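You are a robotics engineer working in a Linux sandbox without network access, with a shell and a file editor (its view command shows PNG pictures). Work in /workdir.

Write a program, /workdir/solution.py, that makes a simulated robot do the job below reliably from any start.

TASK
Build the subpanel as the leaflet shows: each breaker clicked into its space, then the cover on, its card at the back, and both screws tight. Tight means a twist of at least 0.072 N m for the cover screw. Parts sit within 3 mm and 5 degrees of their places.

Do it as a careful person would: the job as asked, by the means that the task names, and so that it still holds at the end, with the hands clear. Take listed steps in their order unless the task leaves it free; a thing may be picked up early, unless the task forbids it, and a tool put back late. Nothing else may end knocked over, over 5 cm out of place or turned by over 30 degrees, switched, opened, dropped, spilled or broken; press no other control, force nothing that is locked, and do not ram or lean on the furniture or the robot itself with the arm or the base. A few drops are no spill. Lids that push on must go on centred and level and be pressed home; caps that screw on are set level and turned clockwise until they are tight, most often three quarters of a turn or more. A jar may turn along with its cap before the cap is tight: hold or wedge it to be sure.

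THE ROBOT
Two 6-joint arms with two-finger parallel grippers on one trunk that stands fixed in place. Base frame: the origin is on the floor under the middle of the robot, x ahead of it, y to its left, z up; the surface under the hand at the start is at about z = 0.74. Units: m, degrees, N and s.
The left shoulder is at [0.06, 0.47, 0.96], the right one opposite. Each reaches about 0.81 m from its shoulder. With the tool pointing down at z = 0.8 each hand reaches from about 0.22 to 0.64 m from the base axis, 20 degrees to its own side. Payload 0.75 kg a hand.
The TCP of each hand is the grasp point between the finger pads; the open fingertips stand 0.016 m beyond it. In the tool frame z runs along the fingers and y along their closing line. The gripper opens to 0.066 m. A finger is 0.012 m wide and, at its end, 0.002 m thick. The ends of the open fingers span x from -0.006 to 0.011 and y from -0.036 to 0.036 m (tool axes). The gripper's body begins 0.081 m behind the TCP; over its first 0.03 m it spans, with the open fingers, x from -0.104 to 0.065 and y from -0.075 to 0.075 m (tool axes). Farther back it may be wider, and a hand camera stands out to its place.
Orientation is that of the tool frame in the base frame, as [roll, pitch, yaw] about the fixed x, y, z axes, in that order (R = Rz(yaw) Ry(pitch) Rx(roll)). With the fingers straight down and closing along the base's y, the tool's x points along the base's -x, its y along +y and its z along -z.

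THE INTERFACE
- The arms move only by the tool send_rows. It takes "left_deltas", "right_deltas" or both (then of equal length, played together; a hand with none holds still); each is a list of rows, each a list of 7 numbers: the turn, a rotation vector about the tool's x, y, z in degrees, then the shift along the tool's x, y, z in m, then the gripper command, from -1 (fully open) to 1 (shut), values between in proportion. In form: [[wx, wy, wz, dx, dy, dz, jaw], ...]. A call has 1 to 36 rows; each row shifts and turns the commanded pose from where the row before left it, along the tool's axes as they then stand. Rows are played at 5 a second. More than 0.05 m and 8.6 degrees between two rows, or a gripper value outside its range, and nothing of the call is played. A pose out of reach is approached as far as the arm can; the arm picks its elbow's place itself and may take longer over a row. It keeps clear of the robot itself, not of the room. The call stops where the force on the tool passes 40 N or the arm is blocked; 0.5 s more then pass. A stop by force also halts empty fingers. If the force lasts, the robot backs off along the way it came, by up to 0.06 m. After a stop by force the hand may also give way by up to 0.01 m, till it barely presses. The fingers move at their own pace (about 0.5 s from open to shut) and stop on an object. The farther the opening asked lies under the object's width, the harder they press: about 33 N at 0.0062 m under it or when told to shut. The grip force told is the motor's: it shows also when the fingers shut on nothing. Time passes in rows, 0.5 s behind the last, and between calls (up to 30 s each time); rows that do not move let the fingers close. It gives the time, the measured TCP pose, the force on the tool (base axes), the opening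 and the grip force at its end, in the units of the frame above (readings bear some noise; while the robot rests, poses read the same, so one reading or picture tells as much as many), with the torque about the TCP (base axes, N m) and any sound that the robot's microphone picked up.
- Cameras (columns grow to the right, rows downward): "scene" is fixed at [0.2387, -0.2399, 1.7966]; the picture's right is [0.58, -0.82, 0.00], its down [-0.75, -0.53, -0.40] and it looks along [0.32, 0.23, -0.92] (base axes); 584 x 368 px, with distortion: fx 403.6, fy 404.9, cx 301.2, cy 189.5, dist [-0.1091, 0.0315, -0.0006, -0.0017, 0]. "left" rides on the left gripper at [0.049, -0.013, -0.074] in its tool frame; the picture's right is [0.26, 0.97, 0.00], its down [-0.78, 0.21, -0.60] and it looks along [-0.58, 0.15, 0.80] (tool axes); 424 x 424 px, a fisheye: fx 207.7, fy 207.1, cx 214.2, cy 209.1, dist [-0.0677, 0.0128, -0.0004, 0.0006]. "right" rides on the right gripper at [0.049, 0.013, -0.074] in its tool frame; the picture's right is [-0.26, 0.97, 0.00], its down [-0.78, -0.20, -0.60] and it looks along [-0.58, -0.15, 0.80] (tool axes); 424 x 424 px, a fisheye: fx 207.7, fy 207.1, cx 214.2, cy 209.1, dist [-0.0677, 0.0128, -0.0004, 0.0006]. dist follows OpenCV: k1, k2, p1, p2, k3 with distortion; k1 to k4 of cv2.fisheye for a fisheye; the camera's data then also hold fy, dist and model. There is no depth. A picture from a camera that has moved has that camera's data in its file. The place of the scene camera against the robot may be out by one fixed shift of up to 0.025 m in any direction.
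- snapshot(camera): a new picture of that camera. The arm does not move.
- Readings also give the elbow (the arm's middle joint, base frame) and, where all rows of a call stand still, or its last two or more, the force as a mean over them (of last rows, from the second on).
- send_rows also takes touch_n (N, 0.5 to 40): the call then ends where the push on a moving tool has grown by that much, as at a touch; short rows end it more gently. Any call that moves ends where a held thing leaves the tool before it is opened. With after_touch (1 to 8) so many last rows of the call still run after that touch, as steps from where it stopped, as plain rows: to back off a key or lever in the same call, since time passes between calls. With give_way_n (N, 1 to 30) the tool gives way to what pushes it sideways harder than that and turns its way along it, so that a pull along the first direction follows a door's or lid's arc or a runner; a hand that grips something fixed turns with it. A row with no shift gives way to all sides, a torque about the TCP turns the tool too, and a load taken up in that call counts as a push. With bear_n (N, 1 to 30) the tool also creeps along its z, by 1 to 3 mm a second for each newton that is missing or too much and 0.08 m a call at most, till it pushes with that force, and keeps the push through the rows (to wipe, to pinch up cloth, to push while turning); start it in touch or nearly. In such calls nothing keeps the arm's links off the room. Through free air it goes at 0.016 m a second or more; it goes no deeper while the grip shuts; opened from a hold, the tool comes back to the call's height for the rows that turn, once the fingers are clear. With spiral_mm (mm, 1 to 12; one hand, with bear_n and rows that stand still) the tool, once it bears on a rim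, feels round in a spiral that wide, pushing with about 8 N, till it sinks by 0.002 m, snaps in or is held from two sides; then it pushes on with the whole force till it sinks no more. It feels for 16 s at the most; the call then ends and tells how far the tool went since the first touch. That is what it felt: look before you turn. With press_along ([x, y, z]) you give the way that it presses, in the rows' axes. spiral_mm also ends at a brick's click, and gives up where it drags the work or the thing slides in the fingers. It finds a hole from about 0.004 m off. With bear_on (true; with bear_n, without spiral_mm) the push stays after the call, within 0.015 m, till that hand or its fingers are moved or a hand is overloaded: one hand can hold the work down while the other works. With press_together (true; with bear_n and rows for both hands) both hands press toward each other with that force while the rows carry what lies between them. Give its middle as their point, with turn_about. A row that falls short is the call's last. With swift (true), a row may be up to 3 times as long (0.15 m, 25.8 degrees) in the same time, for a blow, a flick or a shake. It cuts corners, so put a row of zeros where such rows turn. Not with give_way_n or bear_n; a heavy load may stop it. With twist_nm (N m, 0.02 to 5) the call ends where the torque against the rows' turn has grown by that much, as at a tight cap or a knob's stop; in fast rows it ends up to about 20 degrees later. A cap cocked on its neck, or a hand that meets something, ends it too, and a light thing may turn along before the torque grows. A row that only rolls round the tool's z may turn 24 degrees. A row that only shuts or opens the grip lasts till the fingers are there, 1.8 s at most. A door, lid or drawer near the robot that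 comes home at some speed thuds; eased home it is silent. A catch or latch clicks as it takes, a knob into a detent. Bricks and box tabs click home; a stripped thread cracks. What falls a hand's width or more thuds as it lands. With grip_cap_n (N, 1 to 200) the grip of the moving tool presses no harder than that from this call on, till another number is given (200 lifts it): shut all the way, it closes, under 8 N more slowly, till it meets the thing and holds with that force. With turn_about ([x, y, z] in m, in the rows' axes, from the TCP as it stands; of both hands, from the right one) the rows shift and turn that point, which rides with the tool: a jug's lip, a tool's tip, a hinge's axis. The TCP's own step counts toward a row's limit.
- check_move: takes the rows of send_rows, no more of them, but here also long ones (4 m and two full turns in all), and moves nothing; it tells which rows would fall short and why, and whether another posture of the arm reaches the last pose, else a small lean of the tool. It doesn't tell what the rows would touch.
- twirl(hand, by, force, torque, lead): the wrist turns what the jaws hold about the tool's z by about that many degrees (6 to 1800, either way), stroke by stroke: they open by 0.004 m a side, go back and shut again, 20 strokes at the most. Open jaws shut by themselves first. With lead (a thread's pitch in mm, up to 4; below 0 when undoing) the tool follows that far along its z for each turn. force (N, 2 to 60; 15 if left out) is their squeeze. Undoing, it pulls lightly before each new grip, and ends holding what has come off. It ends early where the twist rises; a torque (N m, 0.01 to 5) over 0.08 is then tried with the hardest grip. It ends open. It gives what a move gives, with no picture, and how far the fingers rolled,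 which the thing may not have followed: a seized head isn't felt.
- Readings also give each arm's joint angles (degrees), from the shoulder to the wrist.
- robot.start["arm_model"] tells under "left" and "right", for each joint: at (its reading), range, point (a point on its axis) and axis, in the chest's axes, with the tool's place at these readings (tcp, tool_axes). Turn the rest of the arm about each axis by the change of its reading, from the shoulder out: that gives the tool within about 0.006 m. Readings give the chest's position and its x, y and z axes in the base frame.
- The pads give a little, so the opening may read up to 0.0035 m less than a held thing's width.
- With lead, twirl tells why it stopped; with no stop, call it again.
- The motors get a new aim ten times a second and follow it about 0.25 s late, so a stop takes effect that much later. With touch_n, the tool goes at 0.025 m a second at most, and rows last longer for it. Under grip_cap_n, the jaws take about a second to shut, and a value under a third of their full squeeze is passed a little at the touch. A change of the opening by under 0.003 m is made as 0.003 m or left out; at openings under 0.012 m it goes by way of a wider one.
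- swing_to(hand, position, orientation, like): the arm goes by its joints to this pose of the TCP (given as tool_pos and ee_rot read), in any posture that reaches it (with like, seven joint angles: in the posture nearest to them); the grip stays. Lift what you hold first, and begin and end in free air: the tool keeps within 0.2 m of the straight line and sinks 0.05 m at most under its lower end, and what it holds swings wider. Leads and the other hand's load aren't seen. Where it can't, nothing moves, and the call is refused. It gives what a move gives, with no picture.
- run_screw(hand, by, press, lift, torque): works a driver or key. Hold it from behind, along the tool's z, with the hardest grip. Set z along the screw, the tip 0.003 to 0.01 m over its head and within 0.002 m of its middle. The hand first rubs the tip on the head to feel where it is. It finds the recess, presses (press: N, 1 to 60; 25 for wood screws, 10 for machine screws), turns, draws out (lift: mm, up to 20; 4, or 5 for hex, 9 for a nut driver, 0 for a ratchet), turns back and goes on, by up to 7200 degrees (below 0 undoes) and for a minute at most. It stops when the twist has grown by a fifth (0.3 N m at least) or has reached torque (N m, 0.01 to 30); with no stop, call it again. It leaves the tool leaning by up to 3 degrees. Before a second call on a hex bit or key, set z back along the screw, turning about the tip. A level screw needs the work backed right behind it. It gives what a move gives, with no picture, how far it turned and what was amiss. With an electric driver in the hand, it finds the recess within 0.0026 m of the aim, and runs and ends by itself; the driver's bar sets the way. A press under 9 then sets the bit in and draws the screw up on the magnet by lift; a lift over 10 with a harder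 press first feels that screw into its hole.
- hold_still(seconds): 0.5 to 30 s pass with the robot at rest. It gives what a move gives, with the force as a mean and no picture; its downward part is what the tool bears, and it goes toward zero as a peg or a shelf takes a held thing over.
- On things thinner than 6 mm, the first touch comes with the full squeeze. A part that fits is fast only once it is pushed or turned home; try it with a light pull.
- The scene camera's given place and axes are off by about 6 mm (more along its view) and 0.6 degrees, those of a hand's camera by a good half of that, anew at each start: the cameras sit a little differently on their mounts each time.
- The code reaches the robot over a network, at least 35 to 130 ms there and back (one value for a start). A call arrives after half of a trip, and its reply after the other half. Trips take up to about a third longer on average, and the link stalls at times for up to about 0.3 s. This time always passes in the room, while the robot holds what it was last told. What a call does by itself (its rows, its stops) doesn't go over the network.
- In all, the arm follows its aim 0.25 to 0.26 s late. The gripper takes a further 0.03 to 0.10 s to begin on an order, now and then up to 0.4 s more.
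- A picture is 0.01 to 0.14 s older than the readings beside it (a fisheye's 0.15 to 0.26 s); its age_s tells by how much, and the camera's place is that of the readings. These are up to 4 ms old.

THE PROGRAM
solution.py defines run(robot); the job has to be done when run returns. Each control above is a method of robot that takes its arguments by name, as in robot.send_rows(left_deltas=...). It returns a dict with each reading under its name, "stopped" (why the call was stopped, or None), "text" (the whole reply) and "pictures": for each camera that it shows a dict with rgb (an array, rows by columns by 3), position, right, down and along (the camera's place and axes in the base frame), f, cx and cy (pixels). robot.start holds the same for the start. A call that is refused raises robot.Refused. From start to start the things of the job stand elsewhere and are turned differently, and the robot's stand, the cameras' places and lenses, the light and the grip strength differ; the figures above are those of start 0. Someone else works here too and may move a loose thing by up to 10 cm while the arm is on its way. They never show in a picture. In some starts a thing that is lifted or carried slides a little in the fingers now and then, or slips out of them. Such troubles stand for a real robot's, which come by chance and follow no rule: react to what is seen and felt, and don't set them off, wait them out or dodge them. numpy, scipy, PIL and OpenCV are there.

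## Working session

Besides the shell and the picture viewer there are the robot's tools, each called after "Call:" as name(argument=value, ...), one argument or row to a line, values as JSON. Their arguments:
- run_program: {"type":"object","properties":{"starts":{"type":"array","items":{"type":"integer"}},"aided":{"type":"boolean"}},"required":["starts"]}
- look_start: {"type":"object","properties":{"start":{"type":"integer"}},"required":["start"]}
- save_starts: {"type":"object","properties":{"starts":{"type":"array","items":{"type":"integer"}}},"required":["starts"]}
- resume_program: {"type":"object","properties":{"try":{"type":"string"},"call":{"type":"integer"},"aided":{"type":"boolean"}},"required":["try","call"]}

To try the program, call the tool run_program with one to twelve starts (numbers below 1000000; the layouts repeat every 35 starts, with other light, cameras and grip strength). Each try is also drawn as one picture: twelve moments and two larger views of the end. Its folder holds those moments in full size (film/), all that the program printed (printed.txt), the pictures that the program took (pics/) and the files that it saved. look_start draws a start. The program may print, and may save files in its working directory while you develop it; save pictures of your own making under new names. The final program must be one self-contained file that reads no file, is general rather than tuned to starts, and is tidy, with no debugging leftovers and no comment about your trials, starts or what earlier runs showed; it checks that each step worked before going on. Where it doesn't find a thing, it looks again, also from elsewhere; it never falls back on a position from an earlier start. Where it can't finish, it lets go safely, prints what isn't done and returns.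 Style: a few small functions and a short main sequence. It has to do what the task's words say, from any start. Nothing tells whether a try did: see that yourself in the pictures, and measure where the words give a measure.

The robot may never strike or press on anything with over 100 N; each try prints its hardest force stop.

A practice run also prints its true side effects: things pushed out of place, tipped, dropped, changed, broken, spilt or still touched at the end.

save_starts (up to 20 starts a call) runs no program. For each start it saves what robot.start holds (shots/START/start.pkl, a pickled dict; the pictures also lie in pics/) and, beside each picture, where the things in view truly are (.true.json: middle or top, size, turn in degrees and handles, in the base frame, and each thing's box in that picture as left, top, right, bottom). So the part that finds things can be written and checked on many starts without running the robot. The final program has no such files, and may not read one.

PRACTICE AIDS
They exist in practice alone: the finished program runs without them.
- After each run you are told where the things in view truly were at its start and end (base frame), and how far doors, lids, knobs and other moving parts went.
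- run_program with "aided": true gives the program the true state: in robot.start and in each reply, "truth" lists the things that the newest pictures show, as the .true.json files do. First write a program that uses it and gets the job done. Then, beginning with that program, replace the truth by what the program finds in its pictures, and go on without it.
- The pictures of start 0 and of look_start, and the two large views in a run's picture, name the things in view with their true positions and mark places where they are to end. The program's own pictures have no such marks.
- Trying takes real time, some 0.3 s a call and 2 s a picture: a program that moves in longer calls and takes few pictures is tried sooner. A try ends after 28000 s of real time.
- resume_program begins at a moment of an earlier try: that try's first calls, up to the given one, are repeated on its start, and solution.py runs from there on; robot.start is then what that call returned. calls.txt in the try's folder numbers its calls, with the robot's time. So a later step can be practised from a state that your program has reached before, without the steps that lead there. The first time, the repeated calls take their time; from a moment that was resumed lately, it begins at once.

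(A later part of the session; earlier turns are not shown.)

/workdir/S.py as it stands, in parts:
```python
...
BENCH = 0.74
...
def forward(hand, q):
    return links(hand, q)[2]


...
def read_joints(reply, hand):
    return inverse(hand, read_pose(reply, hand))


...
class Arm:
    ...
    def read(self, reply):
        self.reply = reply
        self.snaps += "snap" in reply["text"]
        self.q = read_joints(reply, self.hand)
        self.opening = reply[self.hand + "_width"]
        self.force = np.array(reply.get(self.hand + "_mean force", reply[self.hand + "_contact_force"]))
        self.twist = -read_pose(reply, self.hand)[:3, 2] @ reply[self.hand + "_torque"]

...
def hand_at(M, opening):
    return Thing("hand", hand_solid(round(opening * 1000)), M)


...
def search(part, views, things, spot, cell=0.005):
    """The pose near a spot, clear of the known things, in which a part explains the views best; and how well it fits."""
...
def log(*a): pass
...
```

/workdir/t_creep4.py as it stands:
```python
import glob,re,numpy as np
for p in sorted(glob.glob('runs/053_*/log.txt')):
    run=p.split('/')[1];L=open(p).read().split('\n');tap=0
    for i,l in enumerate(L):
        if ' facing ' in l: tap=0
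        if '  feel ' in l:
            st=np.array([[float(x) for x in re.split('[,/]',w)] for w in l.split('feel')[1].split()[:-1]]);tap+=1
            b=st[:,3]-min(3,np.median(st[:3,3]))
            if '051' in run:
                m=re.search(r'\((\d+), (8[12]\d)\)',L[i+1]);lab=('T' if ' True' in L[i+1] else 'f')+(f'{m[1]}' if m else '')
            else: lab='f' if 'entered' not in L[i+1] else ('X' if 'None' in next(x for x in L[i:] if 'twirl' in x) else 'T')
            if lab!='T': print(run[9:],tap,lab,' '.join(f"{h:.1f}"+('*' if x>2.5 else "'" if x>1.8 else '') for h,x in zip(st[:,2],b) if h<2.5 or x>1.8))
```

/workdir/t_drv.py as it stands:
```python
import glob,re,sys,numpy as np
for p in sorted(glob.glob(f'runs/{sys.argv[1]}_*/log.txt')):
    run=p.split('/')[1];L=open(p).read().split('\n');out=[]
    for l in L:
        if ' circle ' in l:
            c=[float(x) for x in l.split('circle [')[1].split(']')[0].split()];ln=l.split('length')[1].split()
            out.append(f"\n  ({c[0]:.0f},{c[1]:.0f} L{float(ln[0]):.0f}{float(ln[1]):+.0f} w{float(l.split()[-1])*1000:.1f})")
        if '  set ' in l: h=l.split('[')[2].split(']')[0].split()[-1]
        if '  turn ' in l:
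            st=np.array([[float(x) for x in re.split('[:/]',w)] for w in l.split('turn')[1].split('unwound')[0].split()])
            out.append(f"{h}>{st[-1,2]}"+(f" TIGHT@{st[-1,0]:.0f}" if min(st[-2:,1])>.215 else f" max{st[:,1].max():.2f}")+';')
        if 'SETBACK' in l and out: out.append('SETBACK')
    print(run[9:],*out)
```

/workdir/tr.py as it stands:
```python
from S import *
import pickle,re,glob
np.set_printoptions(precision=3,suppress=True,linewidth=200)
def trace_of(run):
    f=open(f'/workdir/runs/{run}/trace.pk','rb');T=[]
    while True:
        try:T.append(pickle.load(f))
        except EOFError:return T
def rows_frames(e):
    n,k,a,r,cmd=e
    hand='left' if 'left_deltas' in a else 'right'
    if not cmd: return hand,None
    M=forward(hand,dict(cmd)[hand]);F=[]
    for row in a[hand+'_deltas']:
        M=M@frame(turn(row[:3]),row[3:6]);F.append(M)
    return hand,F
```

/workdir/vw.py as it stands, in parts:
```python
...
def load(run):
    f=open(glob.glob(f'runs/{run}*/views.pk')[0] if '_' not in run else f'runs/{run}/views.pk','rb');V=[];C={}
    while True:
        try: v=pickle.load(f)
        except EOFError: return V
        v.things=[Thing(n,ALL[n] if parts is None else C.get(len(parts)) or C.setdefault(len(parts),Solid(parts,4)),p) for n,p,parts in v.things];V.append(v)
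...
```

```bash
cd /workdir && python3 t_drv.py 053 | cut -c1-200; sed -i 's/05\[12\]_/053_/' t_creep4.py; sed -i "s/if (b>1.8).sum()>3 or tap>1: print/if lab!='T': print/" t_creep4.py; python3 t_creep4.py | cut -c1-240; grep -c "  feel " runs/053*/log.txt | tr '\n' ' '
```

```text
140 
  (9,-2 L170+0 w31.1) -2.7>-0.0 TIGHT@37; 
  (7,0 L170+3 w31.1) 0.2>-1.1 TIGHT@107;
141 
  (9,0 L170-2 w31.2) 3.4>-0.3 max0.03; -3.4>-3.2 TIGHT@32; 
  (11,1 L168-0 w30.9) 2.6>-1.6 TIGHT@37;
142 
  (-3,-1 L170-10 w28.1) 
  (-2,-1 L160-1 w28.1) SETBACK 
  (5,-4 L170-2 w29.0) 3.7>-1.3 TIGHT@112; 
  (5,-0 L168+4 w28.4) 2.6>-0.2 TIGHT@67;
143 
  (5,0 L170+5 w31.2) 1.3>-1.1 TIGHT@79; 
  (5,0 L176+4 w31.2) 1.7>-1.0 TIGHT@87;
144 
  (5,7 L170-3 w31.2) -4.>-0.0 max0.08; -0.4>-0.2 max0.07; -0.5>-0.4 max0.08; 
  (5,4 L168-2 w31.3) 2.1>-2.4 TIGHT@151; 
  (5,3 L166+0 w31.3) 0.2>-1.0 TIGHT@53;
145 
  (9,3 L170+1 w31.2) -1.7>-0.0 max0.04; -0.>0.1 max0.02; 3.4>-3.8 max0.07; 
  (8,4 L171-0 w31.2) 1.8>-2.1 max0.03; 
  (8,3 L171+0 w31.2) -0.8>-0.9 TIGHT@53; 
  (8,2 L172-0 w31.2) 0.>-0.9 TIGHT@86;
146 
  (9,0 L169-0 w31.1) 2.8>-1.0 TIGHT@78; 
  (8,0 L168+2 w31.1) 4.1>-1.0 TIGHT@108;
147 
  (2,12 L170-6 w32.3) 3.3>-1.5 TIGHT@106; 
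  (1,10 L165+0 w32.1) 4.5>-1.8 max0.03; -2.2>-3.3 TIGHT@53;
148 
  (8,-0 L169-3 w31.2) 2.6>-1.1 TIGHT@55;
149 
  (6,-11 L170-4 w31.8) 2.8>-4.2 max0.05; 
  (12,-8 L166-0 w31.6) 
  (1,-8 L165-0 w31.5) 1.1>-1.4 TIGHT@128; 
  (0,-8 L165-0 w31.5) 2.>-1.8 max0.02; 1.>-4.3 max0.06; 
  (8,-8 L165-0 w31.5) 1.7>-1.1 max0.06; 1.>-0.1 max0.06; -4.3>-5.0 max0.08; 
  (16,-7 L165-1 w31.4) 
  (3,-6 L165-1 w31.4) 3.7>0.1 max0.05; -0.1>-3.1 TIGHT@147;
150 
  (3,-6 L170-4 w31.5) 3.4>-1.1 TIGHT@57; 
  (1,-6 L166-0 w31.5) 4.>-1.9 TIGHT@145;
151
141 1 X 2.6* 0.1 -0.2 -0.5 -1.4 -2.2 -2.5 -3.3 -3.8 -4.4
143 1 f 3.0* 3.0' 3.0' 2.8' 2.6' 2.4* 2.0' 2.0' 2.1' 2.0* 1.9* 1.8* 2.0' 1.6*
143 1 f 3.2* 3.2* 3.2* 3.0* 3.3* 3.1* 3.0* 3.3* 3.0* 3.0* 2.8* 2.9* 2.8*
143 1 f 6.9' 6.7' 6.5* 6.1* 5.8* 4.9* 4.5* 3.9* 3.0*
144 1 f 1.8 1.3 0.9 -0.0 -0.8 -1.3 -1.3 -1.4 -1.5* -1.6' -1.6 -1.3* -1.2* -1.3* -1.3' -1.4* -1.8* -1.9* -1.9* -2.0* -2.0* -2.5' -2.7
146 1 f 2.2 1.9 0.8 -0.7 -0.7 -1.1 -1.0 -3.0 -3.0 -3.5 -4.0 -4.4
148 1 X 2.7* 1.9 1.8 1.1 0.7 0.6' 0.6 0.6' 0.6' -0.2 -0.6 -0.7 -1.8 -2.4 -2.6 -3.7 -3.8 -4.1 -4.5
148 1 f 2.0 1.6 1.4 1.1 1.1 1.1 1.0' 0.6* 0.5* 0.3* 0.4* 0.3* 0.2* 0.2* 0.2* 0.4* 0.2* 0.2' 0.2* 0.4*
148 1 f 1.7 1.7 1.6' 1.6 1.6' 1.6 1.3' 1.0' 1.4' 1.4* 1.4* 1.2* 1.2 1.1* 1.2* 1.1* 1.1* 1.1* 1.2'
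148 1 f 2.2 1.8 0.9 0.5' 0.6 0.6' 0.6' 0.6 0.6* 0.6' 0.6 0.6' 0.6* 0.6* 0.4* 0.4' 0.3* 0.4* 0.1' -0.1*
148 1 f 1.9 1.4 0.6 0.6 0.5 0.5' 0.5 0.6* 0.6 0.5' 0.5' 0.6' 0.4 0.4* 0.4' 0.6* 0.3* 0.3* 0.3* 0.2'
149 1 f 2.1 1.9 1.4 1.4 0.9 0.6 -0.1 -0.6 -0.3 -0.3 -0.4* -0.6* -0.7* -0.8* -1.1' -1.3 -1.5* -1.5* -1.7' -2.1* -2.2' -2.4 -2.5* -2.4* -2.5
149 1 f 1.4 1.1 0.4 0.1 -0.4 -0.7 -1.1 -1.4 -1.5* -1.6 -2.0* -2.0* -2.1 -2.2* -2.1* -2.5 -2.6* -2.8* -2.8* -3.2* -2.9* -3.4 -3.5*
149 1 f 2.1 1.7 0.7 0.3 -0.0 -0.0 -0.1* -0.1' 0.0* -0.5' -0.1* -0.1* -0.2* -0.3* -0.3* -0.3* -0.4* -0.3* -0.5* -0.5*
149 1 f 1.6 1.4 0.9 0.2 -0.3 -0.4 -0.4' -0.4' -0.4' -0.8* -0.5' -0.4 -0.5* -0.5* -0.8* -0.8' -0.9* -0.8' -0.8* -0.9' -1.1*
150 1 f 2.0 1.5 0.8 0.3 -0.3 -0.7 -1.2 -1.5 -2.6 -3.0 -2.9 -2.9 -3.0* -3.1' -3.2* -3.3*
150 1 f 2.1 1.3 0.9 0.6 0.4 -0.1 -0.9 -1.1 -1.4' -1.3 -1.5* -2.0* -2.1' -2.0' -2.1' -2.2' -2.4 -2.4* -2.5* -2.5* -2.5' -2.5' -2.9* -2.9*
150 1 f 1.5 1.2 0.6 0.2 -0.2 -1.0 -1.4* -1.4 -1.5' -1.5 -1.6* -1.8 -1.8 -2.0* -1.9* -2.3* -2.5' -2.5* -2.5' -2.6' -2.8 -2.9* -3.1 -3.1* -3.1' -3.2'
150 1 f 2.2 1.5 1.2 0.6 0.5' 0.1 -0.3 -0.9 -1.6 -1.6 -1.7 -1.7* -2.0* -2.1' -2.1* -2.2* -2.3' -2.4' -2.6' -2.7* -2.8 -2.9 -2.9* -2.7' -3.0 -3.1* -3.1*
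151 1 f 3.0' 2.8* 2.8* 3.1' 3.0* 2.8* 2.7* 3.0* 2.9* 3.0* 3.1* 3.1* 2.9* 2.9*
151 1 f 2.4 1.3 1.2 1.7 2.2 2.3 2.3 2.0 1.9 1.0 1.1 0.2 -0.1 0.0 -0.7 -1.1 -1.5 -1.8 -2.3 -2.7 -3.6 -5.1
runs/053_start140/log.txt:2 runs/053_start141/log.txt:2 runs/053_start142/log.txt:2 runs/053_start143/log.txt:5 runs/053_start144/log.txt:3 runs/053_start145/log.txt:2 runs/053_start146/log.txt:2 runs/053_start147/log.txt:2 runs/053_start148/log.txt:6 runs/053_start149/log.txt:6 runs/053_start150/log.txt:6 runs/053_start151/log.txt:4 
```

```bash
cd /workdir && cat > t_tap.py <<'E'
import glob,re,sys,numpy as np
for p in sorted(glob.glob(f'runs/{sys.argv[1]}*/log.txt')):
    run=p.split('/')[1];L=open(p).read().split('\n');side=-1
    for i,l in enumerate(L):
        if 'CHECKPOINT in-1' in l: side=1
        if 'pinched' in l: pin=l.split()[4];pv=l.split()[-1]
        if ' facing ' in l: yaw=re.search(r', (\d+)\) \[',l)[1]
        if '  feel ' in l:
            st=np.array([[float(x) for x in re.split('[,/]',w)] for w in l.split('feel')[1].split()[:-1]])
            b=st[:,3]-min(3,np.median(st[:3,3]))
            lab='f' if 'entered' not in L[i+1] else ('X' if 'None' in next(x for x in L[i:] if 'twirl' in x) else 'T')
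            k=np.flatnonzero((b>1.8)&(st[:,2]<4));k0=np.argmin(abs(st[:,2]))
            c=f'contact {st[k[0],:3]} n={len(k)} across {st[k,1].min():.1f}..{st[k,1].max():.1f} along {st[k,0].min():.1f}..{st[k,0].max():.1f}' if len(k) else ''
            print(run[9:],l.split()[0],side,lab,pin,pv,yaw,'at0',st[k0,:3],'end',st[-1,:3],c)
E
python3 t_tap.py 053
```

```text
140 [968 -1 T 0.0078 v134 125 at0 [-0.4  0.3 -0.2] end [ 0.6  1.7 -4.5] 
140 [1111 1 T 0.0078 v153 155 at0 [ 0.4  0.9 -0. ] end [-1.7  1.7 -4.7] contact [ 0.6  1.  -0.2] n=2 across 0.5..1.0 along 0.6..0.8
141 [703 -1 X 0.0078 v130 110 at0 [-0.3  0.3  0.1] end [ 0.   0.5 -4.4] contact [-0.8 -1.6  2.6] n=1 across -1.6..-1.6 along -0.8..-0.8
141 [1088 1 T 0.0078 v177 155 at0 [ 0.9 -1.3 -0.2] end [ 1.4  0.4 -4.8] 
142 [923 -1 T 0.0078 v139 125 at0 [0.7 2.4 0.1] end [ 1.3  2.3 -4.2] 
142 [1055 1 T 0.0078 v158 155 at0 [ 0.3  0.8 -0.2] end [ 0.9  1.3 -4.7] 
143 [1020 -1 T 0.008 v144 125 at0 [ 0.2  1.2 -0.3] end [ 0.4  2.1 -4.4] 
143 [1228 1 f 0.008 v163 200 at0 [ 0.9 -2.2  1.6] end [ 0.9 -2.2  1.6] contact [-0.3 -2.   3. ] n=14 across -2.9..-1.7 along -2.6..2.5
143 [1433 1 f 0.008 v182 155 at0 [ 1.9 -4.1  2.8] end [ 0.1 -3.4  2.8] contact [-1.8 -3.2  3.2] n=13 across -4.1..-3.2 along -3.7..1.9
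143 [1485 1 f 0.008 v191 155 at0 [ 0.7 -1.2  3. ] end [ 0.7 -1.2  3. ] contact [ 0.4 -1.1  3.9] n=2 across -1.2..-1.1 along 0.4..0.7
143 [1545 1 T 0.008 v200 160 at0 [1.8 0.6 0.4] end [ 1.9  1.4 -4.4] 
144 [753 -1 T 0.0079 v115 115 at0 [-0.2  0.1  0.2] end [-0.4  0.6 -4.4] contact [2.1 0.4 0.8] n=3 across 0.2..0.7 along 0.8..2.1
144 [909 1 f 0.0078 v134 155 at0 [ 1.5  2.5 -0. ] end [ 2.7  2.1 -2.7] contact [ 2.   2.5 -1.5] n=13 across 2.1..3.1 along 1.3..3.8
144 [983 1 T 0.0078 v143 155 at0 [ 2.2  2.2 -0.2] end [ 1.8  2.  -4.4] contact [ 1.8  1.7 -2.2] n=3 across 1.7..1.8 along 1.6..2.0
145 [838 -1 T 0.0078 v149 125 at0 [-0.2  1.  -0.1] end [ 0.7  1.9 -4.5] 
145 [976 1 T 0.0078 v168 155 at0 [ 0.3  0.4 -0. ] end [ 0.4  1.8 -4.4] 
146 [1578 -1 T 0.0078 v179 125 at0 [ 1.6  0.2 -0.2] end [ 2.1  1.2 -4.9] 
146 [1699 1 f 0.0078 v198 150 at0 [ 0.6  0.4 -0.7] end [ 0.8  0.5 -4.4] 
147 [627 -1 T 0.0078 v108 125 at0 [-0.1  0.8  0. ] end [ 0.1  1.8 -4.8] 
147 [904 1 T 0.0078 v141 150 at0 [1.3 0.9 0. ] end [ 1.1  1.6 -4.3] 
148 [1297 -1 X 0.0078 v155 130 at0 [-2.6  0.4 -0.2] end [-2.4  1.3 -4.5] contact [ 0.9 -0.9  2.7] n=4 across -0.9..0.7 along -1.6..0.9
148 [1438 1 f 0.0078 v175 155 at0 [0.7 0.3 0.2] end [ 2.5 -0.4  0.4] contact [-0.2 -0.1  1. ] n=14 across -0.4..0.4 along -0.2..3.4
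148 [1517 1 f 0.0078 v184 155 at0 [ 0.5 -3.1  1. ] end [ 1.8 -3.1  1.2] contact [ 0.5 -2.7  1.6] n=14 across -3.5..-2.6 along -0.8..3.4
148 [1588 1 f 0.0078 v193 150 at0 [ 2.  -1.8  0.1] end [ 1.5 -2.1 -0.1] contact [ 1.2 -2.3  0.5] n=14 across -2.6..-1.8 along -1.1..2.8
148 [1672 1 f 0.0078 v202 150 at0 [2.3 1.5 0.2] end [2.3 1.5 0.2] contact [0.8 1.7 0.5] n=12 across 1.3..2.0 along -0.1..4.8
148 [1998 1 T 0.008 v233 155 at0 [-0.4 -0.1  0.5] end [-0.3  0.7 -4.5] 
149 [823 -1 f 0.008 v130 125 at0 [-1.5  1.4 -0.1] end [ 2.3  2.2 -2.5] contact [-0.8  1.2 -0.4] n=12 across 1.2..1.8 along -0.9..4.0
149 [892 -1 f 0.0078 v139 125 at0 [-0.5  1.2  0.1] end [ 3.5  2.9 -3.5] contact [ 0.5  2.4 -1.5] n=11 across 1.9..2.9 along -1.1..3.5
149 [965 -1 f 0.0078 v148 125 at0 [ 1.7  1.  -0. ] end [ 1.6  0.7 -0.5] contact [ 2.4  1.  -0.1] n=14 across 0.6..1.1 along -1.5..3.4
149 [1038 -1 f 0.0079 v157 125 at0 [ 1.8 -0.5  0.2] end [ 1.4 -0.1 -1.1] contact [ 1.9  0.1 -0.4] n=14 across -0.5..0.3 along -0.9..3.8
149 [1105 -1 T 0.008 v166 125 at0 [-0.3 -0.3 -0.1] end [-0.4  0.6 -4.9] contact [ 0.1  0.8 -1.7] n=3 across -0.0..0.8 along -1.4..0.3
149 [1239 1 T 0.0079 v185 155 at0 [ 0.6  0.3 -0. ] end [ 0.3  0.2 -4.5] 
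150 [699 -1 f 0.0078 v126 125 at0 [1.2 1.8 0.3] end [ 0.9  2.  -3.3] contact [ 2.4  2.  -3. ] n=4 across 2.0..2.2 along 0.9..2.4
150 [768 -1 f 0.0078 v135 125 at0 [-0.8  0.7 -0.1] end [ 1.9  1.8 -2.9] contact [-0.1  1.6 -1.4] n=14 across 1.0..1.9 along -0.2..3.2
150 [839 -1 f 0.0078 v144 125 at0 [1.1 1.4 0.2] end [ 2.1  1.8 -3.2] contact [ 1.5  1.8 -1.4] n=14 across 1.6..2.0 along -0.6..3.6
150 [914 -1 f 0.0078 v153 125 at0 [0.2 0.5 0.1] end [ 2.2  0.6 -3.1] contact [2.  0.5 0.5] n=14 across 0.2..0.8 along 0.1..4.0
150 [976 -1 T 0.0078 v162 125 at0 [-0.5  0.   0.3] end [ 0.7  1.  -5. ] 
150 [1076 1 T 0.0078 v174 160 at0 [ 0.5 -0.4 -0.2] end [-0.2 -0.2 -4.3] contact [-0.6 -0.6  1.6] n=2 across -0.6..-0.4 along -0.6..1.2
151 [1224 -1 T 0.0078 v179 125 at0 [-1.2  1.3  0.3] end [-0.   2.1 -5. ] 
151 [1356 1 f 0.0075 v198 150 at0 [-1.3 -3.9  2.7] end [-0.1 -4.   2.9] contact [-0.1 -3.   3. ] n=14 across -4.1..-3.0 along -3.6..1.7
151 [1737 1 f 0.0069 v235 155 at0 [1.9 0.5 0. ] end [ 2.5  1.5 -5.1] 
151 [2202 1 T 0.0078 v285 155 at0 [ 2.   1.1 -0.1] end [ 1.6  1.5 -4.5] 
```

```bash
cd /workdir && echo 146; awk -F'[][ ]' '$2>=680 && $2<=1260' runs/053_start146/log.txt | grep -v -E "^\[[0-9]+ [0-9]+s\] (down|press)" | sed -E "s/\('(box|cover|leaflet|driver|stand|holder|screw)', array\([^)]*\)\) ?//g; s/array//g" | cut -c1-210 | head -60; echo 140; awk -F'[][ ]' '$2>=715 && $2<=735 || $2>=1122 && $2<=1130' runs/053_start140/log.txt | cut -c1-220
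```

```text
146
[682 1356s] confirm blue 0.5789 [-0.5  2.4  0.8 -0.2 -0.1 -1.5] v91
[686 1363s] taken blue 0.0433 [ 0.9  0.2  0.3  0.1 -0.3 -0.1]
[689 1382s]    !! send_rows stopped in row 12 (right hand): the held thing left the tool; the commanded pose is now the measured one
[689 1382s] SETBACK the right arm was stopped on its way
[781 1566s] inspect screw 0.9253 [-21.    8.1   0.    0.    0.  175.9] v92
[781 1566s] inspect screw 0.9253 [-21.    8.1   0.    0.    0.  175.9] v93
[781 1566s] inspect screw 0.9253 [-21.    8.1   0.    0.    0.  175.9] v94
[791 1592s] inspect screw 0.8512 [   2.3   21.9    0.    -0.     0.  -179.2] v95
[791 1592s] inspect screw 0.8512 [   2.3   21.9    0.    -0.     0.  -179.2] v96
[791 1592s] inspect screw 0.8512 [   2.3   21.9    0.    -0.     0.  -179.2] v97
[791 1592s] surveyed ('blue', ([ 0.465, -0.047,  0.753])) ('red', ([ 0.322, -0.357,  0.751])) 
[795 1604s] confirm blue 0.5116 [ 0.  -0.6  0.3 -0.1  0.   0.3] v98
[800 1611s] taken blue 0.0 [-4.5 -1.6 -5.5 -0.5  0.5  0.8]
[800 1611s] SETBACK the blue is not in the fingers
[892 1802s] inspect screw 0.8719 [   2.6   21.9    0.    -0.    -0.  -177.7] v99
[892 1802s] inspect screw 0.8719 [   2.6   21.9    0.    -0.    -0.  -177.7] v100
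[892 1802s] inspect screw 0.8719 [   2.6   21.9    0.    -0.    -0.  -177.7] v101
[901 1820s] inspect screw 0.8856 [-19.7   7.1   0.    0.   -0.  176.3] v102
[901 1820s] inspect screw 0.8856 [-19.7   7.1   0.    0.   -0.  176.3] v103
[901 1820s] inspect screw 0.8856 [-19.7   7.1   0.    0.   -0.  176.3] v104
[901 1820s] surveyed ('blue', ([ 0.459, -0.024,  0.753])) ('red', ([ 0.322, -0.357,  0.751])) 
[905 1833s] confirm blue 0.4866 [ 0.6  0.   0.2 -0.1 -0.   0.1] v105
[908 1838s] taken blue 0.0 [-5.3 -1.9 -5.  -0.7  0.7  0.4]
[908 1838s] SETBACK the blue is not in the fingers
[1000 2028s] inspect screw 0.84 [   2.2   22.     0.    -0.    -0.  -177.7] v106
[1000 2028s] inspect screw 0.84 [   2.2   22.     0.    -0.    -0.  -177.7] v107
[1000 2028s] inspect screw 0.84 [   2.2   22.     0.    -0.    -0.  -177.7] v108
[1009 2046s] inspect screw 0.8988 [ -19.8   11.3    0.    -0.     0.  -173.2] v109
[1009 2046s] inspect screw 0.8988 [ -19.8   11.3    0.    -0.     0.  -173.2] v110
[1009 2046s] inspect screw 0.8988 [ -19.8   11.3    0.    -0.     0.  -173.2] v111
[1009 2046s] surveyed ('red', ([ 0.322, -0.357,  0.751])) ('blue', ([0.45 , 0.005, 0.753])) 
[1013 2060s] confirm blue 0.4842 [ 0.6  0.2 -0.5  0.   0.   0.3] v112
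[1016 2065s] taken blue 0.0474 [-1.9  1.5 -1.   0.5  0.  -0.2]
[1016 2065s] SETBACK the blue is not in the fingers
[1109 2252s] inspect screw 0.915 [-20.9   8.2  -0.    0.   -0.  176.7] v113
[1109 2252s] inspect screw 0.915 [-20.9   8.2  -0.    0.   -0.  176.7] v114
[1109 2252s] inspect screw 0.915 [-20.9   8.2  -0.    0.   -0.  176.7] v115
[1119 2276s] inspect screw 0.8753 [   3.7   23.2    0.     0.     0.  -178.3] v116
[1119 2276s] inspect screw 0.8753 [   3.7   23.2    0.     0.     0.  -178.3] v117
[1119 2276s] inspect screw 0.8753 [   3.7   23.2    0.     0.     0.  -178.3] v118
[1119 2276s] surveyed ('blue', ([ 0.462, -0.018,  0.752])) ('red', ([ 0.322, -0.357,  0.751])) 
[1123 2288s] confirm blue 0.5988 [-0.2  0.3  0.2  0.1  0.  -0.3] v119
[1128 2296s] taken blue 0.0474 [-1.3 -0.4 -1.  -0.2  0.3  0.1]
[1128 2296s] SETBACK the blue is not in the fingers
[1222 2489s] inspect screw 0.8519 [   2.3   21.8    0.    -0.    -0.  -176.9] v120
[1222 2489s] inspect screw 0.8519 [   2.3   21.8    0.    -0.    -0.  -176.9] v121
[1222 2489s] inspect screw 0.8519 [   2.3   21.8    0.    -0.    -0.  -176.9] v122
[1231 2508s] inspect screw 0.9329 [ -18.8   11.1   -0.    -0.     0.  -172.9] v123
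[1231 2508s] inspect screw 0.9329 [ -18.8   11.1   -0.    -0.     0.  -172.9] v124
[1231 2508s] inspect screw 0.9329 [ -18.8   11.1   -0.    -0.     0.  -172.9] v125
[1231 2508s] surveyed ('blue', ([ 0.49 , -0.045,  0.753])) ('red', ([ 0.322, -0.357,  0.751])) 
[1234 2515s] confirm blue 0.7301 [ 0.2  0.8 -0.  -0.   0.1  0.1] v126
[1237 2520s] taken blue 0.0592 [ 0.2  0.3  1.2  0.1 -0.2 -0.1]
[1239 2526s] held blue 0.8421 [ 1.5  0.6  0.6  0.3 -0.6 -0. ] v127
[1244 2534s] confirm blue 0.6757 [ 0.2  1.  -0.2  0.   0.1 -0.3] v128
[1247 2541s] confirm blue 0.5959 [-0.5  0.7  0.5  0.  -0.   0.2] v129
[1250 2546s] taken blue 0.0433 [-0.4  1.1  0.9  0.1 -0.3 -0.2]
[1253 2555s] held blue 0.8429 [ 0.2 -0.2  1.1 -0.3 -0.4  0. ] v130
[1258 2562s] confirm blue 0.7214 [ 1.3  0.3  0.8 -0.1  0.  -0.5] v131
140
[715 1332s] confirm red 0.6059 [ 0.8  2.5  1.2 -0.1 -0.2 -0.5] v100
[718 1340s] confirm red 0.2805 [ 0.4  0.6 -0.3  0.1 -0.1  0.6] v101
[722 1346s] taken red 0.0433 [ 1.7 -0.8  2.1 -0.4 -0.7  0.3]
[724 1353s] held red 0.5494 [-1.6 -1.9  2.2 -2.9  0.9  2.6] v102
[724 1353s] confirm box 0.4889 [-0.3  0.  -0.  -0.1  0.1  0. ] v103
[726 1357s] down 0.07 red [0.31 0.77 1.81] [-0.7 -0.3 -1.8  0.5  0.1 -0.2]
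[727 1360s]    !! send_rows stopped in row 9 (right hand): the force on the tool passed its limit at 57 N (the readings are from after the stop); the commanded pose is now the measured one
[727 1360s] down 0.018 red [-1.7  0.3  0. ] [-0.2 -1.1 26.6  0.8 -0.4  1. ]
[729 1363s] held red 0.6419 [-1.4  0.9  2.  -0.7  0.8  0.2] v104
[729 1363s] confirm box 0.5331 [-0.3  0.1  0.4  0.  -0.  -0.1] v105
[732 1369s] down 0.07 red [-0.41 -0.75  0.21] [ 0.5  0.  -1.   0.1 -0.1 -0. ]
[733 1372s] down 0.018 red [1.52 0.99 1.38] [ 0.8  0.3  1.5  0.1 -0.3 -0.1]
[734 1372s] held red 0.7503 [-0.  -0.   1.3  0.3 -0.   0.4] v106
[734 1372s] confirm box 0.5482 [ 0.4 -0.4 -0.5  0.1 -0.1  0.1] v107
[1127 2234s]    !! send_rows stopped in row 3 (right hand): the force on the tool passed its limit at 40 N (the readings are from after the stop); the commanded pose is now the measured one
```

```bash
cd /workdir && echo 151; awk -F'[][ ]' '$2>=1271 && $2<=2210' runs/053_start151/log.txt | grep -v -E "aimed|facing|confirm box" | sed -E "s/\('(box|cover|leaflet|driver|stand)', array\([^)]*\)\) ?//g; s/array//g" | awk '{k=$3" "$4" "$5; if(k!=p)print; p=k}' | cut -c1-190 | head -70
```

```text
151
[1271 2539s] run down screw 897.9663  v187
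[1271 2539s] CHECKPOINT in-1
[1281 2566s] inspect screw 0.4739 [ 0.5 -0.3 -0.   0.  -0.   2.4] v188
[1289 2583s] pinched screw 0.0078  v191
[1290 2585s] taken screw 0.0078 [  1.6   1.3 -16.1   0.4  -0.3   0.1]
[1307 2622s] inspect screw 0.7486 [ 3.9  2.2 -0.  -0.   0.  -3.6] v192
[1317 2646s] inspect screw 0.6934 [-0.3 -0.4 -0.  -0.  -0.  -0.8] v195
[1325 2663s] pinched screw 0.0075  v198
[1326 2665s] taken screw 0.0075 [  1.1  -0.1 -16.1   0.1  -0.4  -0.2]
[1356 2760s]   feel -1.1,-3.2,6.9/1.1 -0.7,-3.3,5.7/0.9 -0.9,-2.5,3.9/0.8 -0.7,-2.5,3.1/1.1 -0.7,-2.8,3.0/1.9 -0.5,-3.1,3.0/2.5 -0.1,-3.0,3.0/3.0 -2.2,-3.7,2.8/3.5 -1.8,-3.8,2.8/4.2 -1.3,-4.
[1374 2803s] inspect screw 0.6686 [ 4.1 -1.4 -0.   0.   0.  -4.4] v201
[1383 2827s] inspect screw 0.6791 [-0.2  0.3 -0.   0.   0.   1. ] v204
[1392 2842s] pinched screw 0.0075  v207
[1393 2844s] taken screw 0.0075 [  3.    1.4 -14.5   0.2  -0.8  -0.2]
[1410 2882s] inspect screw 0.6516 [ -0.4   0.1  -0.    0.   -0.  -11.6] v208
[1419 2904s] inspect screw 0.5804 [-0.5  0.5 -0.   0.  -0.  -2. ] v211
[1427 2922s] pinched screw 0.0075  v214
[1428 2924s]    !! send_rows stopped in row 3 (right hand): the held thing left the tool; the commanded pose is now the measured one
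[1428 2924s] taken screw 0.0 [ 2.1 -0.  -7.5  0.4 -0.7  0.1]
[1428 2924s] SETBACK the screw is not in the fingers
[1520 3116s] inspect screw 0.6101 [ -28.2    7.8   -0.     0.    -0.  -152.5] v215
[1520 3116s] surveyed ('holder', ([ 0.596, -0.382,  0.75 ])) ('screw', ([ 0.445, -0.446,  0.744]))
[1529 3139s] inspect screw 0.5595 [-0.   1.3 -0.  -0.  -0.  -1.2] v218
[1537 3153s] pinched screw 0.0075  v221
[1538 3155s] taken screw 0.0075 [  0.4  -0.  -16.    0.    0.1   0.2]
[1541 3163s]    !! send_rows stopped in row 6 (right hand): the held thing left the tool; the commanded pose is now the measured one
[1541 3163s] blocked [-0.0573  1.6512 -0.6629  0.0557  0.2772  0.3014] [-6.61 -1.89  2.86]
[1542 3165s] SETBACK something is in the right hand's way
[1635 3357s] inspect screw 0.5676 [ -8.6   7.4  -0.    0.   -0.  -24.5] v222
[1635 3357s] surveyed ('holder', ([ 0.597, -0.381,  0.75 ])) ('screw', ([ 0.451, -0.421,  0.744]))
[1644 3376s] inspect screw 0.6461 [ 0.1  0.3 -0.  -0.  -0.  -2.2] v225
[1651 3389s] pinched screw 0.0078  v228
[1652 3391s] taken screw 0.0078 [  1.5  -0.5 -13.7   0.2  -0.8   0.4]
[1669 3430s] inspect screw 0.6362 [-0.   1.1 -0.   0.   0.   2.4] v229
[1678 3454s] inspect screw 0.6793 [ 0.9  0.3 -0.  -0.  -0.  -2.5] v232
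[1685 3469s] pinched screw 0.0069  v235
[1686 3471s] taken screw 0.0069 [ -0.4   0.  -16.4   0.   -0.    0.1]
[1716 3548s]    !! send_rows stopped in row 9 (right hand): the held thing left the tool; the commanded pose is now the measured one
[1737 3624s]   feel 0.1,-1.1,3.8/1.2 0.5,-0.8,3.3/1.1 1.2,-0.2,2.5/2.0 1.2,0.0,2.4/2.7 1.0,-2.5,1.3/0.7 1.3,-0.7,1.2/-0.3 1.2,-1.0,1.7/0.1 1.5,-0.4,2.2/-0.2 1.3,-0.6,2.3/0.3 1.5,-1.0,2.3/0.1
[1738 3626s] SETBACK the screw is not in the fingers
[1830 3817s] inspect screw 0.0063 [ 2.2  3.1 -0.   0.  -0.  -0. ] v238
[1839 3832s] inspect screw 0.003 [ 2.5  3.9 -0.   0.   0.   4. ] v241
[1848 3848s] on cover screw 0.6795  v244
[1848 3848s] surveyed ('screw', ([ 0.309, -0.042,  0.819])) ('holder', ([ 0.597, -0.383,  0.75 ]))
[1857 3869s] inspect screw 0.6981 [0.  0.2 0.  0.  0.  0. ] v247
[1864 3884s] pinched screw 0.0024  v250
[1865 3886s] taken screw 0.0024 [  0.5  -0.3 -16.1   0.3  -0.4   0.3]
[1865 3886s] SETBACK the screw is not in the fingers
[1956 4079s] inspect screw 0.003 [ 2.4  3.9  0.  -0.  -0.  -7.9] v251
[1965 4102s] inspect screw 0.0079 [ 0.7  2.  -0.   0.  -0.   8. ] v254
[1974 4117s] on cover screw 0.4339  v257
[1974 4117s] surveyed ('holder', ([ 0.598, -0.382,  0.75 ]))
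[1985 4143s] twirl [-0.1 -0.2  0.3] 0.0 None [-0.1 -0.2  0. ] -0.0 
[1996 4158s] twirl [ 0.3 -0.7  0.8] 0.0 None [ 1.1 -0.7  1.4] 0.02 
[2004 4169s] twirl [-0.1  0.5 -1.3] 0.0 None [-0.2  0.5 -1.4] 0.01 
[2015 4183s] twirl [ 0.2 -0.1 -0.6] 0.0 None [ 1.1  0.5 -0.7] -0.01 
[2020 4190s] run down screw 0  v265
[2020 4190s] SETBACK no screw can be taken
[2109 4378s] inspect screw 0.0061 [3.5 3.4 0.  0.  0.  6. ] v266
[2118 4394s] inspect screw 0.0046 [-0.6  3.7 -0.   0.  -0.   6. ] v269
[2127 4412s] on cover screw 0.8106  v272
[2127 4412s] surveyed ('screw', ([ 0.308, -0.046,  0.82 ])) ('holder', ([ 0.597, -0.383,  0.75 ]))
[2136 4433s] inspect screw 0.5676 [-1.1  0.2  0.   0.   0.   0. ] v275
[2143 4445s] pinched screw 0.0078  v278
[2144 4447s] taken screw 0.0078 [ -0.7  -0.5 -17.1  -0.1   0.1  -0.2]
[2160 4485s] inspect screw 0.5658 [ 1.2 -2.7 -0.  -0.  -0.  -3.4] v279
[2169 4509s] inspect screw 0.5859 [ 0.2  0.  -0.  -0.  -0.  -0. ] v282
[2176 4523s] pinched screw 0.0078  v285
[2177 4525s] taken screw 0.0078 [ -0.1   0.5 -15.3   0.1  -0.2   0.1]
[2202 4600s]   feel 0.5,-0.8,5.1/1.3 0.5,-1.0,4.5/1.1 1.0,-0.3,3.9/1.1 1.1,0.4,2.4/1.2 1.6,0.8,1.6/1.0 1.7,0.9,1.2/1.1 1.3,0.3,0.3/0.9 2.0,1.1,-0.1/1.0 1.7,0.8,-0.7/1.6 1.9,1.3,-2.1/1.4 1.9,
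```

```bash
cd /workdir && cat > t_pin.py <<'E'
from tr import *
import sys
for p in sorted(glob.glob('runs/05[23]*')):
    run=p.split('/')[1];T={e[0]:e for e in trace_of(run)}
    err=pickle.load(open(p+'/survey0.pkl','rb'))[2]
    out=[]
    L=open(p+'/log.txt').read().split('\n')
    for i,l in enumerate(L):
        if 'pinched' in l:
            n=int(l.split()[0][1:]);e=T[n-2];h='left' if 'left_deltas' in e[2] else 'right'
            low=lambda r:(hand_at(forward(h,read_joints(r,h)+err[h][:6]),.01).lowest-BENCH)*1000
            f=lambda r:r.get(h+'_mean force',r[h+'_contact_force'])[2]
            lo=low(e[3]);lo-=76*(lo>50)
            lost=any('left the tool' in x or 'SETBACK the screw is not in the f' in x for x in L[i+1:i+8])
            if lo<12: out.append(f"{low(T[n-3][3])-76*(low(e[3])>50):.1f}>{lo:.1f}/{f(e[3]):.0f}N w{T[n-1][3][h+'_width']*1000:.1f}"+'!'*lost)
    print(run[9:],' | '.join(out))
E
python3 t_pin.py; cat vw.py
```

```text
124 2.8>1.2/2N w7.7 | 1.2>0.5/4N w7.7
125 4.0>0.0/4N w8.1 | 3.2>0.6/4N w7.8 | 3.0>0.4/4N w8.1 | 2.2>0.4/2N w7.8
126 2.1>1.0/1N w8.0 | 4.1>1.0/1N w8.0
127 0.2>0.3/3N w7.9 | 2.0>1.0/1N w7.9 | 2.0>0.7/1N w7.9 | 2.4>0.1/0N w7.9 | 1.2>1.2/1N w7.9 | 3.3>1.8/1N w7.9 | 1.3>0.7/2N w7.9
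128 3.2>-1.5/2N w7.8 | 1.1>-0.0/1N w7.8 | 0.6>-0.4/2N w7.8 | 2.3>2.8/2N w0.0! | 2.9>0.7/1N w7.4
129 2.0>-0.2/4N w8.1 | 2.7>1.1/1N w7.7 | 1.3>0.9/1N w7.7 | 1.8>-0.2/3N w7.7 | 2.6>1.8/1N w7.7
130 1.2>0.1/1N w7.8 | 2.7>-0.8/1N w7.7 | 3.4>0.1/1N w7.8
131 1.6>1.0/2N w7.7 | 3.3>-0.1/2N w7.7 | 0.4>0.5/2N w7.9
132 1.3>0.6/4N w7.8 | 2.0>2.1/2N w7.8
133 3.1>-0.7/3N w7.7 | 2.4>-0.4/2N w7.7 | 1.6>1.8/2N w7.7 | 2.0>0.8/1N w2.6! | 2.0>1.3/2N w7.7 | 1.9>0.9/2N w3.1 | 2.1>-0.2/2N w7.7 | 1.5>1.3/1N w7.7 | 2.2>1.2/2N w7.7
135 3.2>2.2/2N w7.8 | 2.0>0.5/2N w7.8 | 1.9>-0.6/8N w7.8 | 2.9>2.3/2N w7.8
136 3.7>-0.5/3N w8.0 | 2.7>1.3/2N w8.0 | 0.5>-0.7/2N w8.0 | 3.0>0.3/1N w8.0
140 0.0>-0.4/3N w7.8 | 0.5>0.3/6N w8.0 | 0.9>0.0/5N w7.8
141 1.0>-1.4/3N w8.1 | 3.6>1.4/1N w7.8 | 1.5>0.4/2N w7.8 | 4.8>0.5/2N w7.8
142 1.9>-0.7/7N w7.8 | 2.0>0.5/0N w7.8 | 3.8>-0.8/5N w8.1 | 3.3>2.0/1N w7.8
143 3.1>1.3/4N w8.0 | 1.2>1.1/3N w8.0 | 3.1>0.5/2N w8.0 | 1.0>1.0/4N w8.0 | 2.4>0.7/5N w8.0 | 1.5>0.7/4N w8.0
144 2.9>-1.6/4N w8.1 | 2.3>-0.5/1N w7.9 | 2.4>0.1/2N w7.8 | 3.2>0.4/1N w7.8 | 1.6>-0.0/1N w7.8
145 2.2>-0.5/2N w7.8 | 0.7>0.5/1N w7.8 | 1.8>0.7/1N w7.8 | 2.7>1.6/2N w7.8
146 1.7>-0.3/2N w7.8 | 1.6>-1.0/3N w7.8 | 2.5>-0.8/5N w7.8
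147 2.7>0.0/2N w7.8 | 2.4>1.4/2N w7.8 | 2.3>-0.7/1N w0.0! | 2.4>1.7/1N w7.8 | 1.4>-1.6/3N w7.8
148 1.8>1.4/2N w7.8 | 1.7>-0.8/5N w7.8 | 1.8>2.1/2N w7.8 | 4.0>3.6/2N w7.8 | 3.1>1.2/2N w7.8 | 3.4>1.3/2N w7.8 | 3.7>2.4/1N w7.4! | 1.5>0.2/2N w0.0! | 4.0>-2.0/4N w8.0 | 1.9>0.5/0N w8.0
149 2.6>0.8/1N w7.9 | 2.2>1.5/2N w8.0 | 3.4>3.1/2N w7.8 | 5.4>2.9/1N w7.8 | 4.2>1.8/1N w7.9 | 1.9>1.1/1N w8.0 | 2.1>1.7/1N w7.9 | 2.6>1.0/1N w7.9
150 2.2>0.3/1N w7.8 | 2.4>0.4/2N w7.8 | 1.7>0.1/2N w7.8 | 3.3>0.4/2N w7.8 | 2.3>0.0/1N w7.8 | 1.7>0.5/3N w7.8
151 3.2>0.7/1N w7.8 | 2.0>1.1/1N w7.8 | 5.2>-2.5/2N w7.8 | 3.5>0.7/1N w7.5 | 2.9>2.6/3N w7.5 | 2.2>2.5/2N w7.5! | 2.4>1.6/1N w7.5! | 2.1>0.9/2N w7.8 | 2.7>2.5/2N w6.9! | 3.6>-0.1/1N w2.4! | 5.2>1.5/2N w7.8 | 2.7>-0.2/1N w7.8
"""vw.py RUN cols half scale sel...   (sel: view numbers, a-b ranges or words; half 0 = whole picture)"""
from dv import *
import sys,glob
ALL={**SOLIDS,'screw':SCREW,'holder':HOLDER,'stand':STAND}
def load(run):
    f=open(glob.glob(f'runs/{run}*/views.pk')[0] if '_' not in run else f'runs/{run}/views.pk','rb');V=[];C={}
    while True:
        try: v=pickle.load(f)
        except EOFError: return V
        v.things=[Thing(n,ALL[n] if parts is None else C.get(len(parts)) or C.setdefault(len(parts),Solid(parts,4)),p) for n,p,parts in v.things];V.append(v)
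def chosen(V,sel):
    ok=lambda i,v,k:(int(k.split('-')[0])<=i<=int(k.split('-')[-1])) if k[0].isdigit() else k in v.tag
    return [v for i,v in enumerate(V) if not sel or any(ok(i,v,k) for k in sel)]
def show(v,half,sc):
    th=v.things
    if half: im=overlay(v,th[:1],half,sc,.7,th[1:],th[0].middle if th[0].solid.radius<.12 else apply(v.tool,[.003,0,.04]))
    else:
        im=cv2.resize((255*(v.rgb/255.)**.8).astype(np.uint8),None,fx=sc,fy=sc)
        for u in v.pixels(outline(th[0],v,th[1:])[0]): cv2.circle(im,tuple(np.round((u+.5)*sc-.5).astype(int).tolist()),0,(0,255,0),-1)
    cv2.putText(im,v.tag,(3,14),0,.45,(255,255,0));return im
if __name__=='__main__':
    sheet([show(v,int(sys.argv[3]),eval(sys.argv[4])) for v in chosen(load(sys.argv[1]),sys.argv[5:])],int(sys.argv[2]))
```

```bash
cd /workdir && cat > t_tap2.py <<'E'
import glob,re,sys,numpy as np
for p in sorted(glob.glob(f'runs/{sys.argv[1]}*/log.txt')):
    run=p.split('/')[1];L=open(p).read().split('\n');side=-1
    for i,l in enumerate(L):
        if 'CHECKPOINT in-1' in l: side=1
        if '  feel ' in l:
            st=np.array([[float(x) for x in re.split('[,/]',w)] for w in l.split('feel')[1].split()[:-1]])
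            b=st[:,3]-min(3,np.median(st[:3,3]))
            lab='f' if 'entered' not in L[i+1] else 'T'
            k=np.flatnonzero((b>1.8)&(st[:,2]<4));k=k[0] if len(k) else len(st)
            j=i-1
            while 'aimed' not in L[j]: j-=1
            a=L[j].split('aimed')[1];n=sum('aimed' in x for x in L[i-3:i])
            s=[x for x in st[:k] if x[2]>0]
            print(run[9:],side,lab,n,re.findall(r'-?\d+\.\d*',a)[:2],a.split(']')[1].split()[0],'|',' '.join(f"{x[2]:.0f}:{x[0]:.1f},{x[1]+.44*x[2]:.1f}" for x in s[:7]))
E
python3 t_tap2.py 053
```

```text
140 -1 T 1 ['0.3', '0.2'] 7.1 | 6:-2.2,-0.1 4:-1.8,-0.3 3:-1.5,-0.0 3:-0.7,-0.3 2:-1.1,-0.2 1:-0.5,0.4 1:-0.5,0.5
140 1 T 3 ['0.', '-0.3'] 7.7 | 5:-0.0,1.5 4:-0.3,1.3 4:-0.0,1.1 3:0.0,0.8 2:0.4,1.5 0:0.2,0.6
141 -1 T 1 ['0.3', '0.1'] 7.6 | 5:-0.9,0.4 4:-1.5,0.4 3:-1.1,-0.1 3:-0.9,-0.3 3:-1.5,-0.1 3:-1.0,-0.2
141 1 T 2 ['0.3', '0.2'] 7.5 | 7:-0.5,1.4 4:0.1,0.5 3:0.3,-0.2 3:0.5,0.1 2:0.7,-0.1 1:0.9,-0.3 1:0.7,-0.2
142 -1 T 1 ['-0.2', '-0.3'] 7.0 | 5:-1.0,1.5 3:-0.5,1.3 2:-0.2,1.6 2:0.3,2.1 1:1.2,1.7 0:0.9,1.7 0:0.7,2.4
142 1 T 2 ['-0.3', '-0.1'] 8.6 | 6:-0.6,0.8 5:0.0,1.4 3:0.2,1.4 2:0.3,1.3 1:0.3,0.8 1:0.1,1.3 0:0.1,0.7
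143 -1 T 1 ['0.2', '-0.4'] 6.0 | 4:-0.7,0.6 4:-0.7,0.9 2:-0.2,1.2 1:-0.0,1.2 1:-0.1,1.0 0:0.5,1.0
143 1 f 1 ['0.1', '-0.2'] 4.4 | 4:-0.7,-0.0 3:-0.9,-0.3
143 1 f 2 ['0.4', '0.2'] 4.9 | 7:-1.2,-0.7 6:-1.3,-0.9 4:-1.2,-1.2 3:-0.3,-1.5 3:-0.2,-1.6 3:-0.1,-1.8
143 1 f 1 ['0.3', '0.4'] 6.9 | 7:-0.7,1.4 7:-0.5,1.4 6:-0.3,1.8 6:-0.2,1.3 6:-0.1,1.6 5:-0.1,1.2 4:0.1,0.9
143 1 T 1 ['-0.3', '0.3'] 5.3 | 4:0.3,0.5 3:0.8,0.8 2:1.5,0.9 1:1.6,0.4 1:1.7,1.0 0:1.8,0.8
144 -1 T 1 ['-0.2', '-0.1'] 5.6 | 4:0.4,-0.2 3:1.3,0.3 2:1.0,0.7 2:1.5,0.6 1:1.7,0.7 1:1.6,1.1 1:1.8,0.6
144 1 f 3 ['-0.3', '-0.2'] 4.8 | 2:1.3,2.7 1:1.5,2.7 1:1.6,2.9
144 1 T 2 ['-0.5', '-0.3'] 6.9 | 4:1.1,3.2 4:1.3,3.0 3:1.2,2.6 2:1.8,2.8 1:1.8,2.4 1:1.7,2.3
145 -1 T 1 ['0.2', '-0.'] 6.4 | 4:-1.1,0.9 3:-0.6,0.5 3:-0.6,1.5 2:-0.2,0.9 1:-0.1,1.2 0:-0.1,0.9
145 1 T 2 ['0.', '-0.3'] 5.4 | 5:-0.3,1.9 4:-0.1,1.1 2:0.1,0.7 1:0.1,0.6 1:0.2,0.8
146 -1 T 1 ['0.1', '0.4'] 7.7 | 5:0.2,-0.2 4:0.7,0.1 3:1.0,0.5 2:0.9,0.8 1:1.5,0.2 0:1.1,0.7
146 1 f 1 ['0.2', '-0.4'] 6.8 | 7:-0.1,1.4 5:-0.0,1.2 4:0.0,0.3 3:0.1,1.2 2:0.4,1.5 2:0.6,1.0 1:0.2,0.1
147 -1 T 1 ['0.3', '-0.3'] 7.6 | 6:-2.2,-0.4 4:-1.6,-0.4 3:-0.9,0.3 2:-0.7,0.6 2:-0.3,1.1 2:-0.4,0.6 0:-0.2,1.0
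147 1 T 1 ['0.1', '0.5'] 7.3 | 6:-0.3,0.6 5:-0.3,1.1 5:-0.0,1.3 3:0.1,0.5 2:0.7,1.0 2:0.6,0.6 1:1.3,0.4
148 -1 T 1 ['-0.3', '-0.4'] 7.2 | 5:0.1,0.3 4:0.6,0.5 3:0.5,0.7
148 1 f 1 ['0.6', '-0.'] 8.4 | 5:-0.7,1.0 3:-0.3,1.2 2:-0.4,0.6 2:-0.5,0.5 1:-0.7,0.7 1:-0.6,0.8 1:-0.4,0.7
148 1 f 2 ['0.1', '0.5'] 4.0 | 5:-0.7,-1.3 4:-0.3,-1.5 3:-0.2,-1.6 2:-0.5,-2.3 2:0.3,-1.7
148 1 f 1 ['-0.3', '0.1'] 8.4 | 7:0.1,0.2 6:0.5,0.1 5:0.5,-0.8 4:0.8,-1.3 2:0.5,-1.5 2:0.8,-1.5 1:1.0,-1.2
148 1 f 2 ['0.1', '0.4'] 8.5 | 5:-0.1,2.4 4:0.2,2.6 3:0.2,2.5 2:0.3,2.2 1:0.5,2.9 1:0.6,2.7 1:1.0,2.2
148 1 T 1 ['-0.1', '-0.1'] 7.0 | 6:-0.6,1.3 6:-0.9,0.6 4:-0.4,0.8 2:-0.5,0.4 2:-0.1,0.1 1:-0.3,0.6 0:-0.4,0.1
149 -1 f 1 ['0.1', '0.1'] 7.5 | 6:-0.9,0.7 5:-0.3,1.0 3:-0.1,1.2 2:0.3,1.4 2:0.8,1.0 1:0.5,1.9 1:0.7,1.8
149 -1 f 1 ['-0.1', '-0.2'] 5.6 | 4:-1.1,0.8 3:-1.2,1.4 3:-1.1,1.6 1:-0.8,1.4 1:-0.8,1.3 0:-0.5,1.9 0:-0.5,1.2
149 -1 f 1 ['-0.5', '0.1'] 6.7 | 6:0.3,1.1 4:0.5,0.9 3:0.6,1.1 2:0.9,1.3 2:1.0,0.8 2:1.1,1.0 1:1.4,0.7
149 -1 f 1 ['-0.1', '-0.1'] 7.3 | 6:0.4,-0.1 4:0.5,0.0 3:0.9,-0.2 2:1.2,-0.6 1:1.3,-0.4 1:1.4,-0.1 0:1.8,-0.4
149 -1 T 1 ['0.2', '-0.'] 5.6 | 4:-1.3,0.4 2:-1.3,-0.1 2:-1.3,-0.7 2:-1.1,-0.3 1:-0.7,-0.8 1:-0.8,-0.1 0:-0.7,-0.3
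149 1 T 1 ['-0.', '0.1'] 4.1 | 4:0.2,0.8 4:0.0,1.0 3:0.3,0.4 2:0.3,0.1 2:0.6,0.6
150 -1 f 1 ['-0.2', '0.1'] 6.1 | 4:0.3,1.5 3:0.7,1.4 2:1.3,1.9 2:1.1,2.0 1:1.3,2.1 0:1.2,1.9
150 -1 f 1 ['-0.', '-0.1'] 5.8 | 4:-1.6,0.4 3:-1.7,0.9 2:-1.5,0.4 1:-1.3,0.4 1:-1.1,0.7 1:-0.8,1.0 0:-0.5,1.0
150 -1 f 1 ['-0.3', '-0.1'] 5.7 | 4:-0.1,1.6 3:0.5,1.5 2:1.1,1.7 1:1.0,1.9 1:1.0,1.4 0:1.1,1.5
150 -1 f 1 ['-0.3', '-0.1'] 4.7 | 4:0.6,0.7 3:1.2,0.3 2:1.1,0.9 2:1.2,0.8 1:1.4,0.8 1:1.8,0.6
150 -1 T 1 ['0.4', '-0.4'] 6.6 | 5:-1.1,-0.2 4:-1.4,-0.6 3:-1.1,-0.1 3:-1.0,0.1 2:-0.9,0.0 1:-1.0,-0.2 1:-0.6,-0.1
150 1 T 1 ['0.6', '0.1'] 9.1 | 8:-1.4,1.8 6:-1.2,1.8 5:-1.3,1.5 4:-1.3,1.3 3:-1.3,0.5 2:-1.3,0.5 2:-1.0,0.3
151 -1 T 1 ['0.3', '-0.2'] 6.8 | 5:-1.7,0.1 3:-2.4,1.1 3:-2.0,1.0 2:-1.7,1.6 1:-1.6,0.9 0:-1.2,1.4
151 1 f 1 ['0.4', '-0.2'] 8.3 | 7:-1.1,-0.2 6:-0.7,-0.8 4:-0.9,-0.8 3:-0.7,-1.1 3:-0.7,-1.5 3:-0.5,-1.8
151 1 f 2 ['-0.4', '0.'] 4.2 | 4:0.1,0.6 3:0.5,0.7 2:1.2,0.9 2:1.2,1.1 1:1.0,-1.9 1:1.3,-0.2 2:1.2,-0.3
151 1 T 1 ['0.', '0.'] 6.9 | 5:0.5,1.4 4:0.5,1.0 4:1.0,1.4 2:1.1,1.5 2:1.6,1.5 1:1.7,1.4 0:1.3,0.4
```

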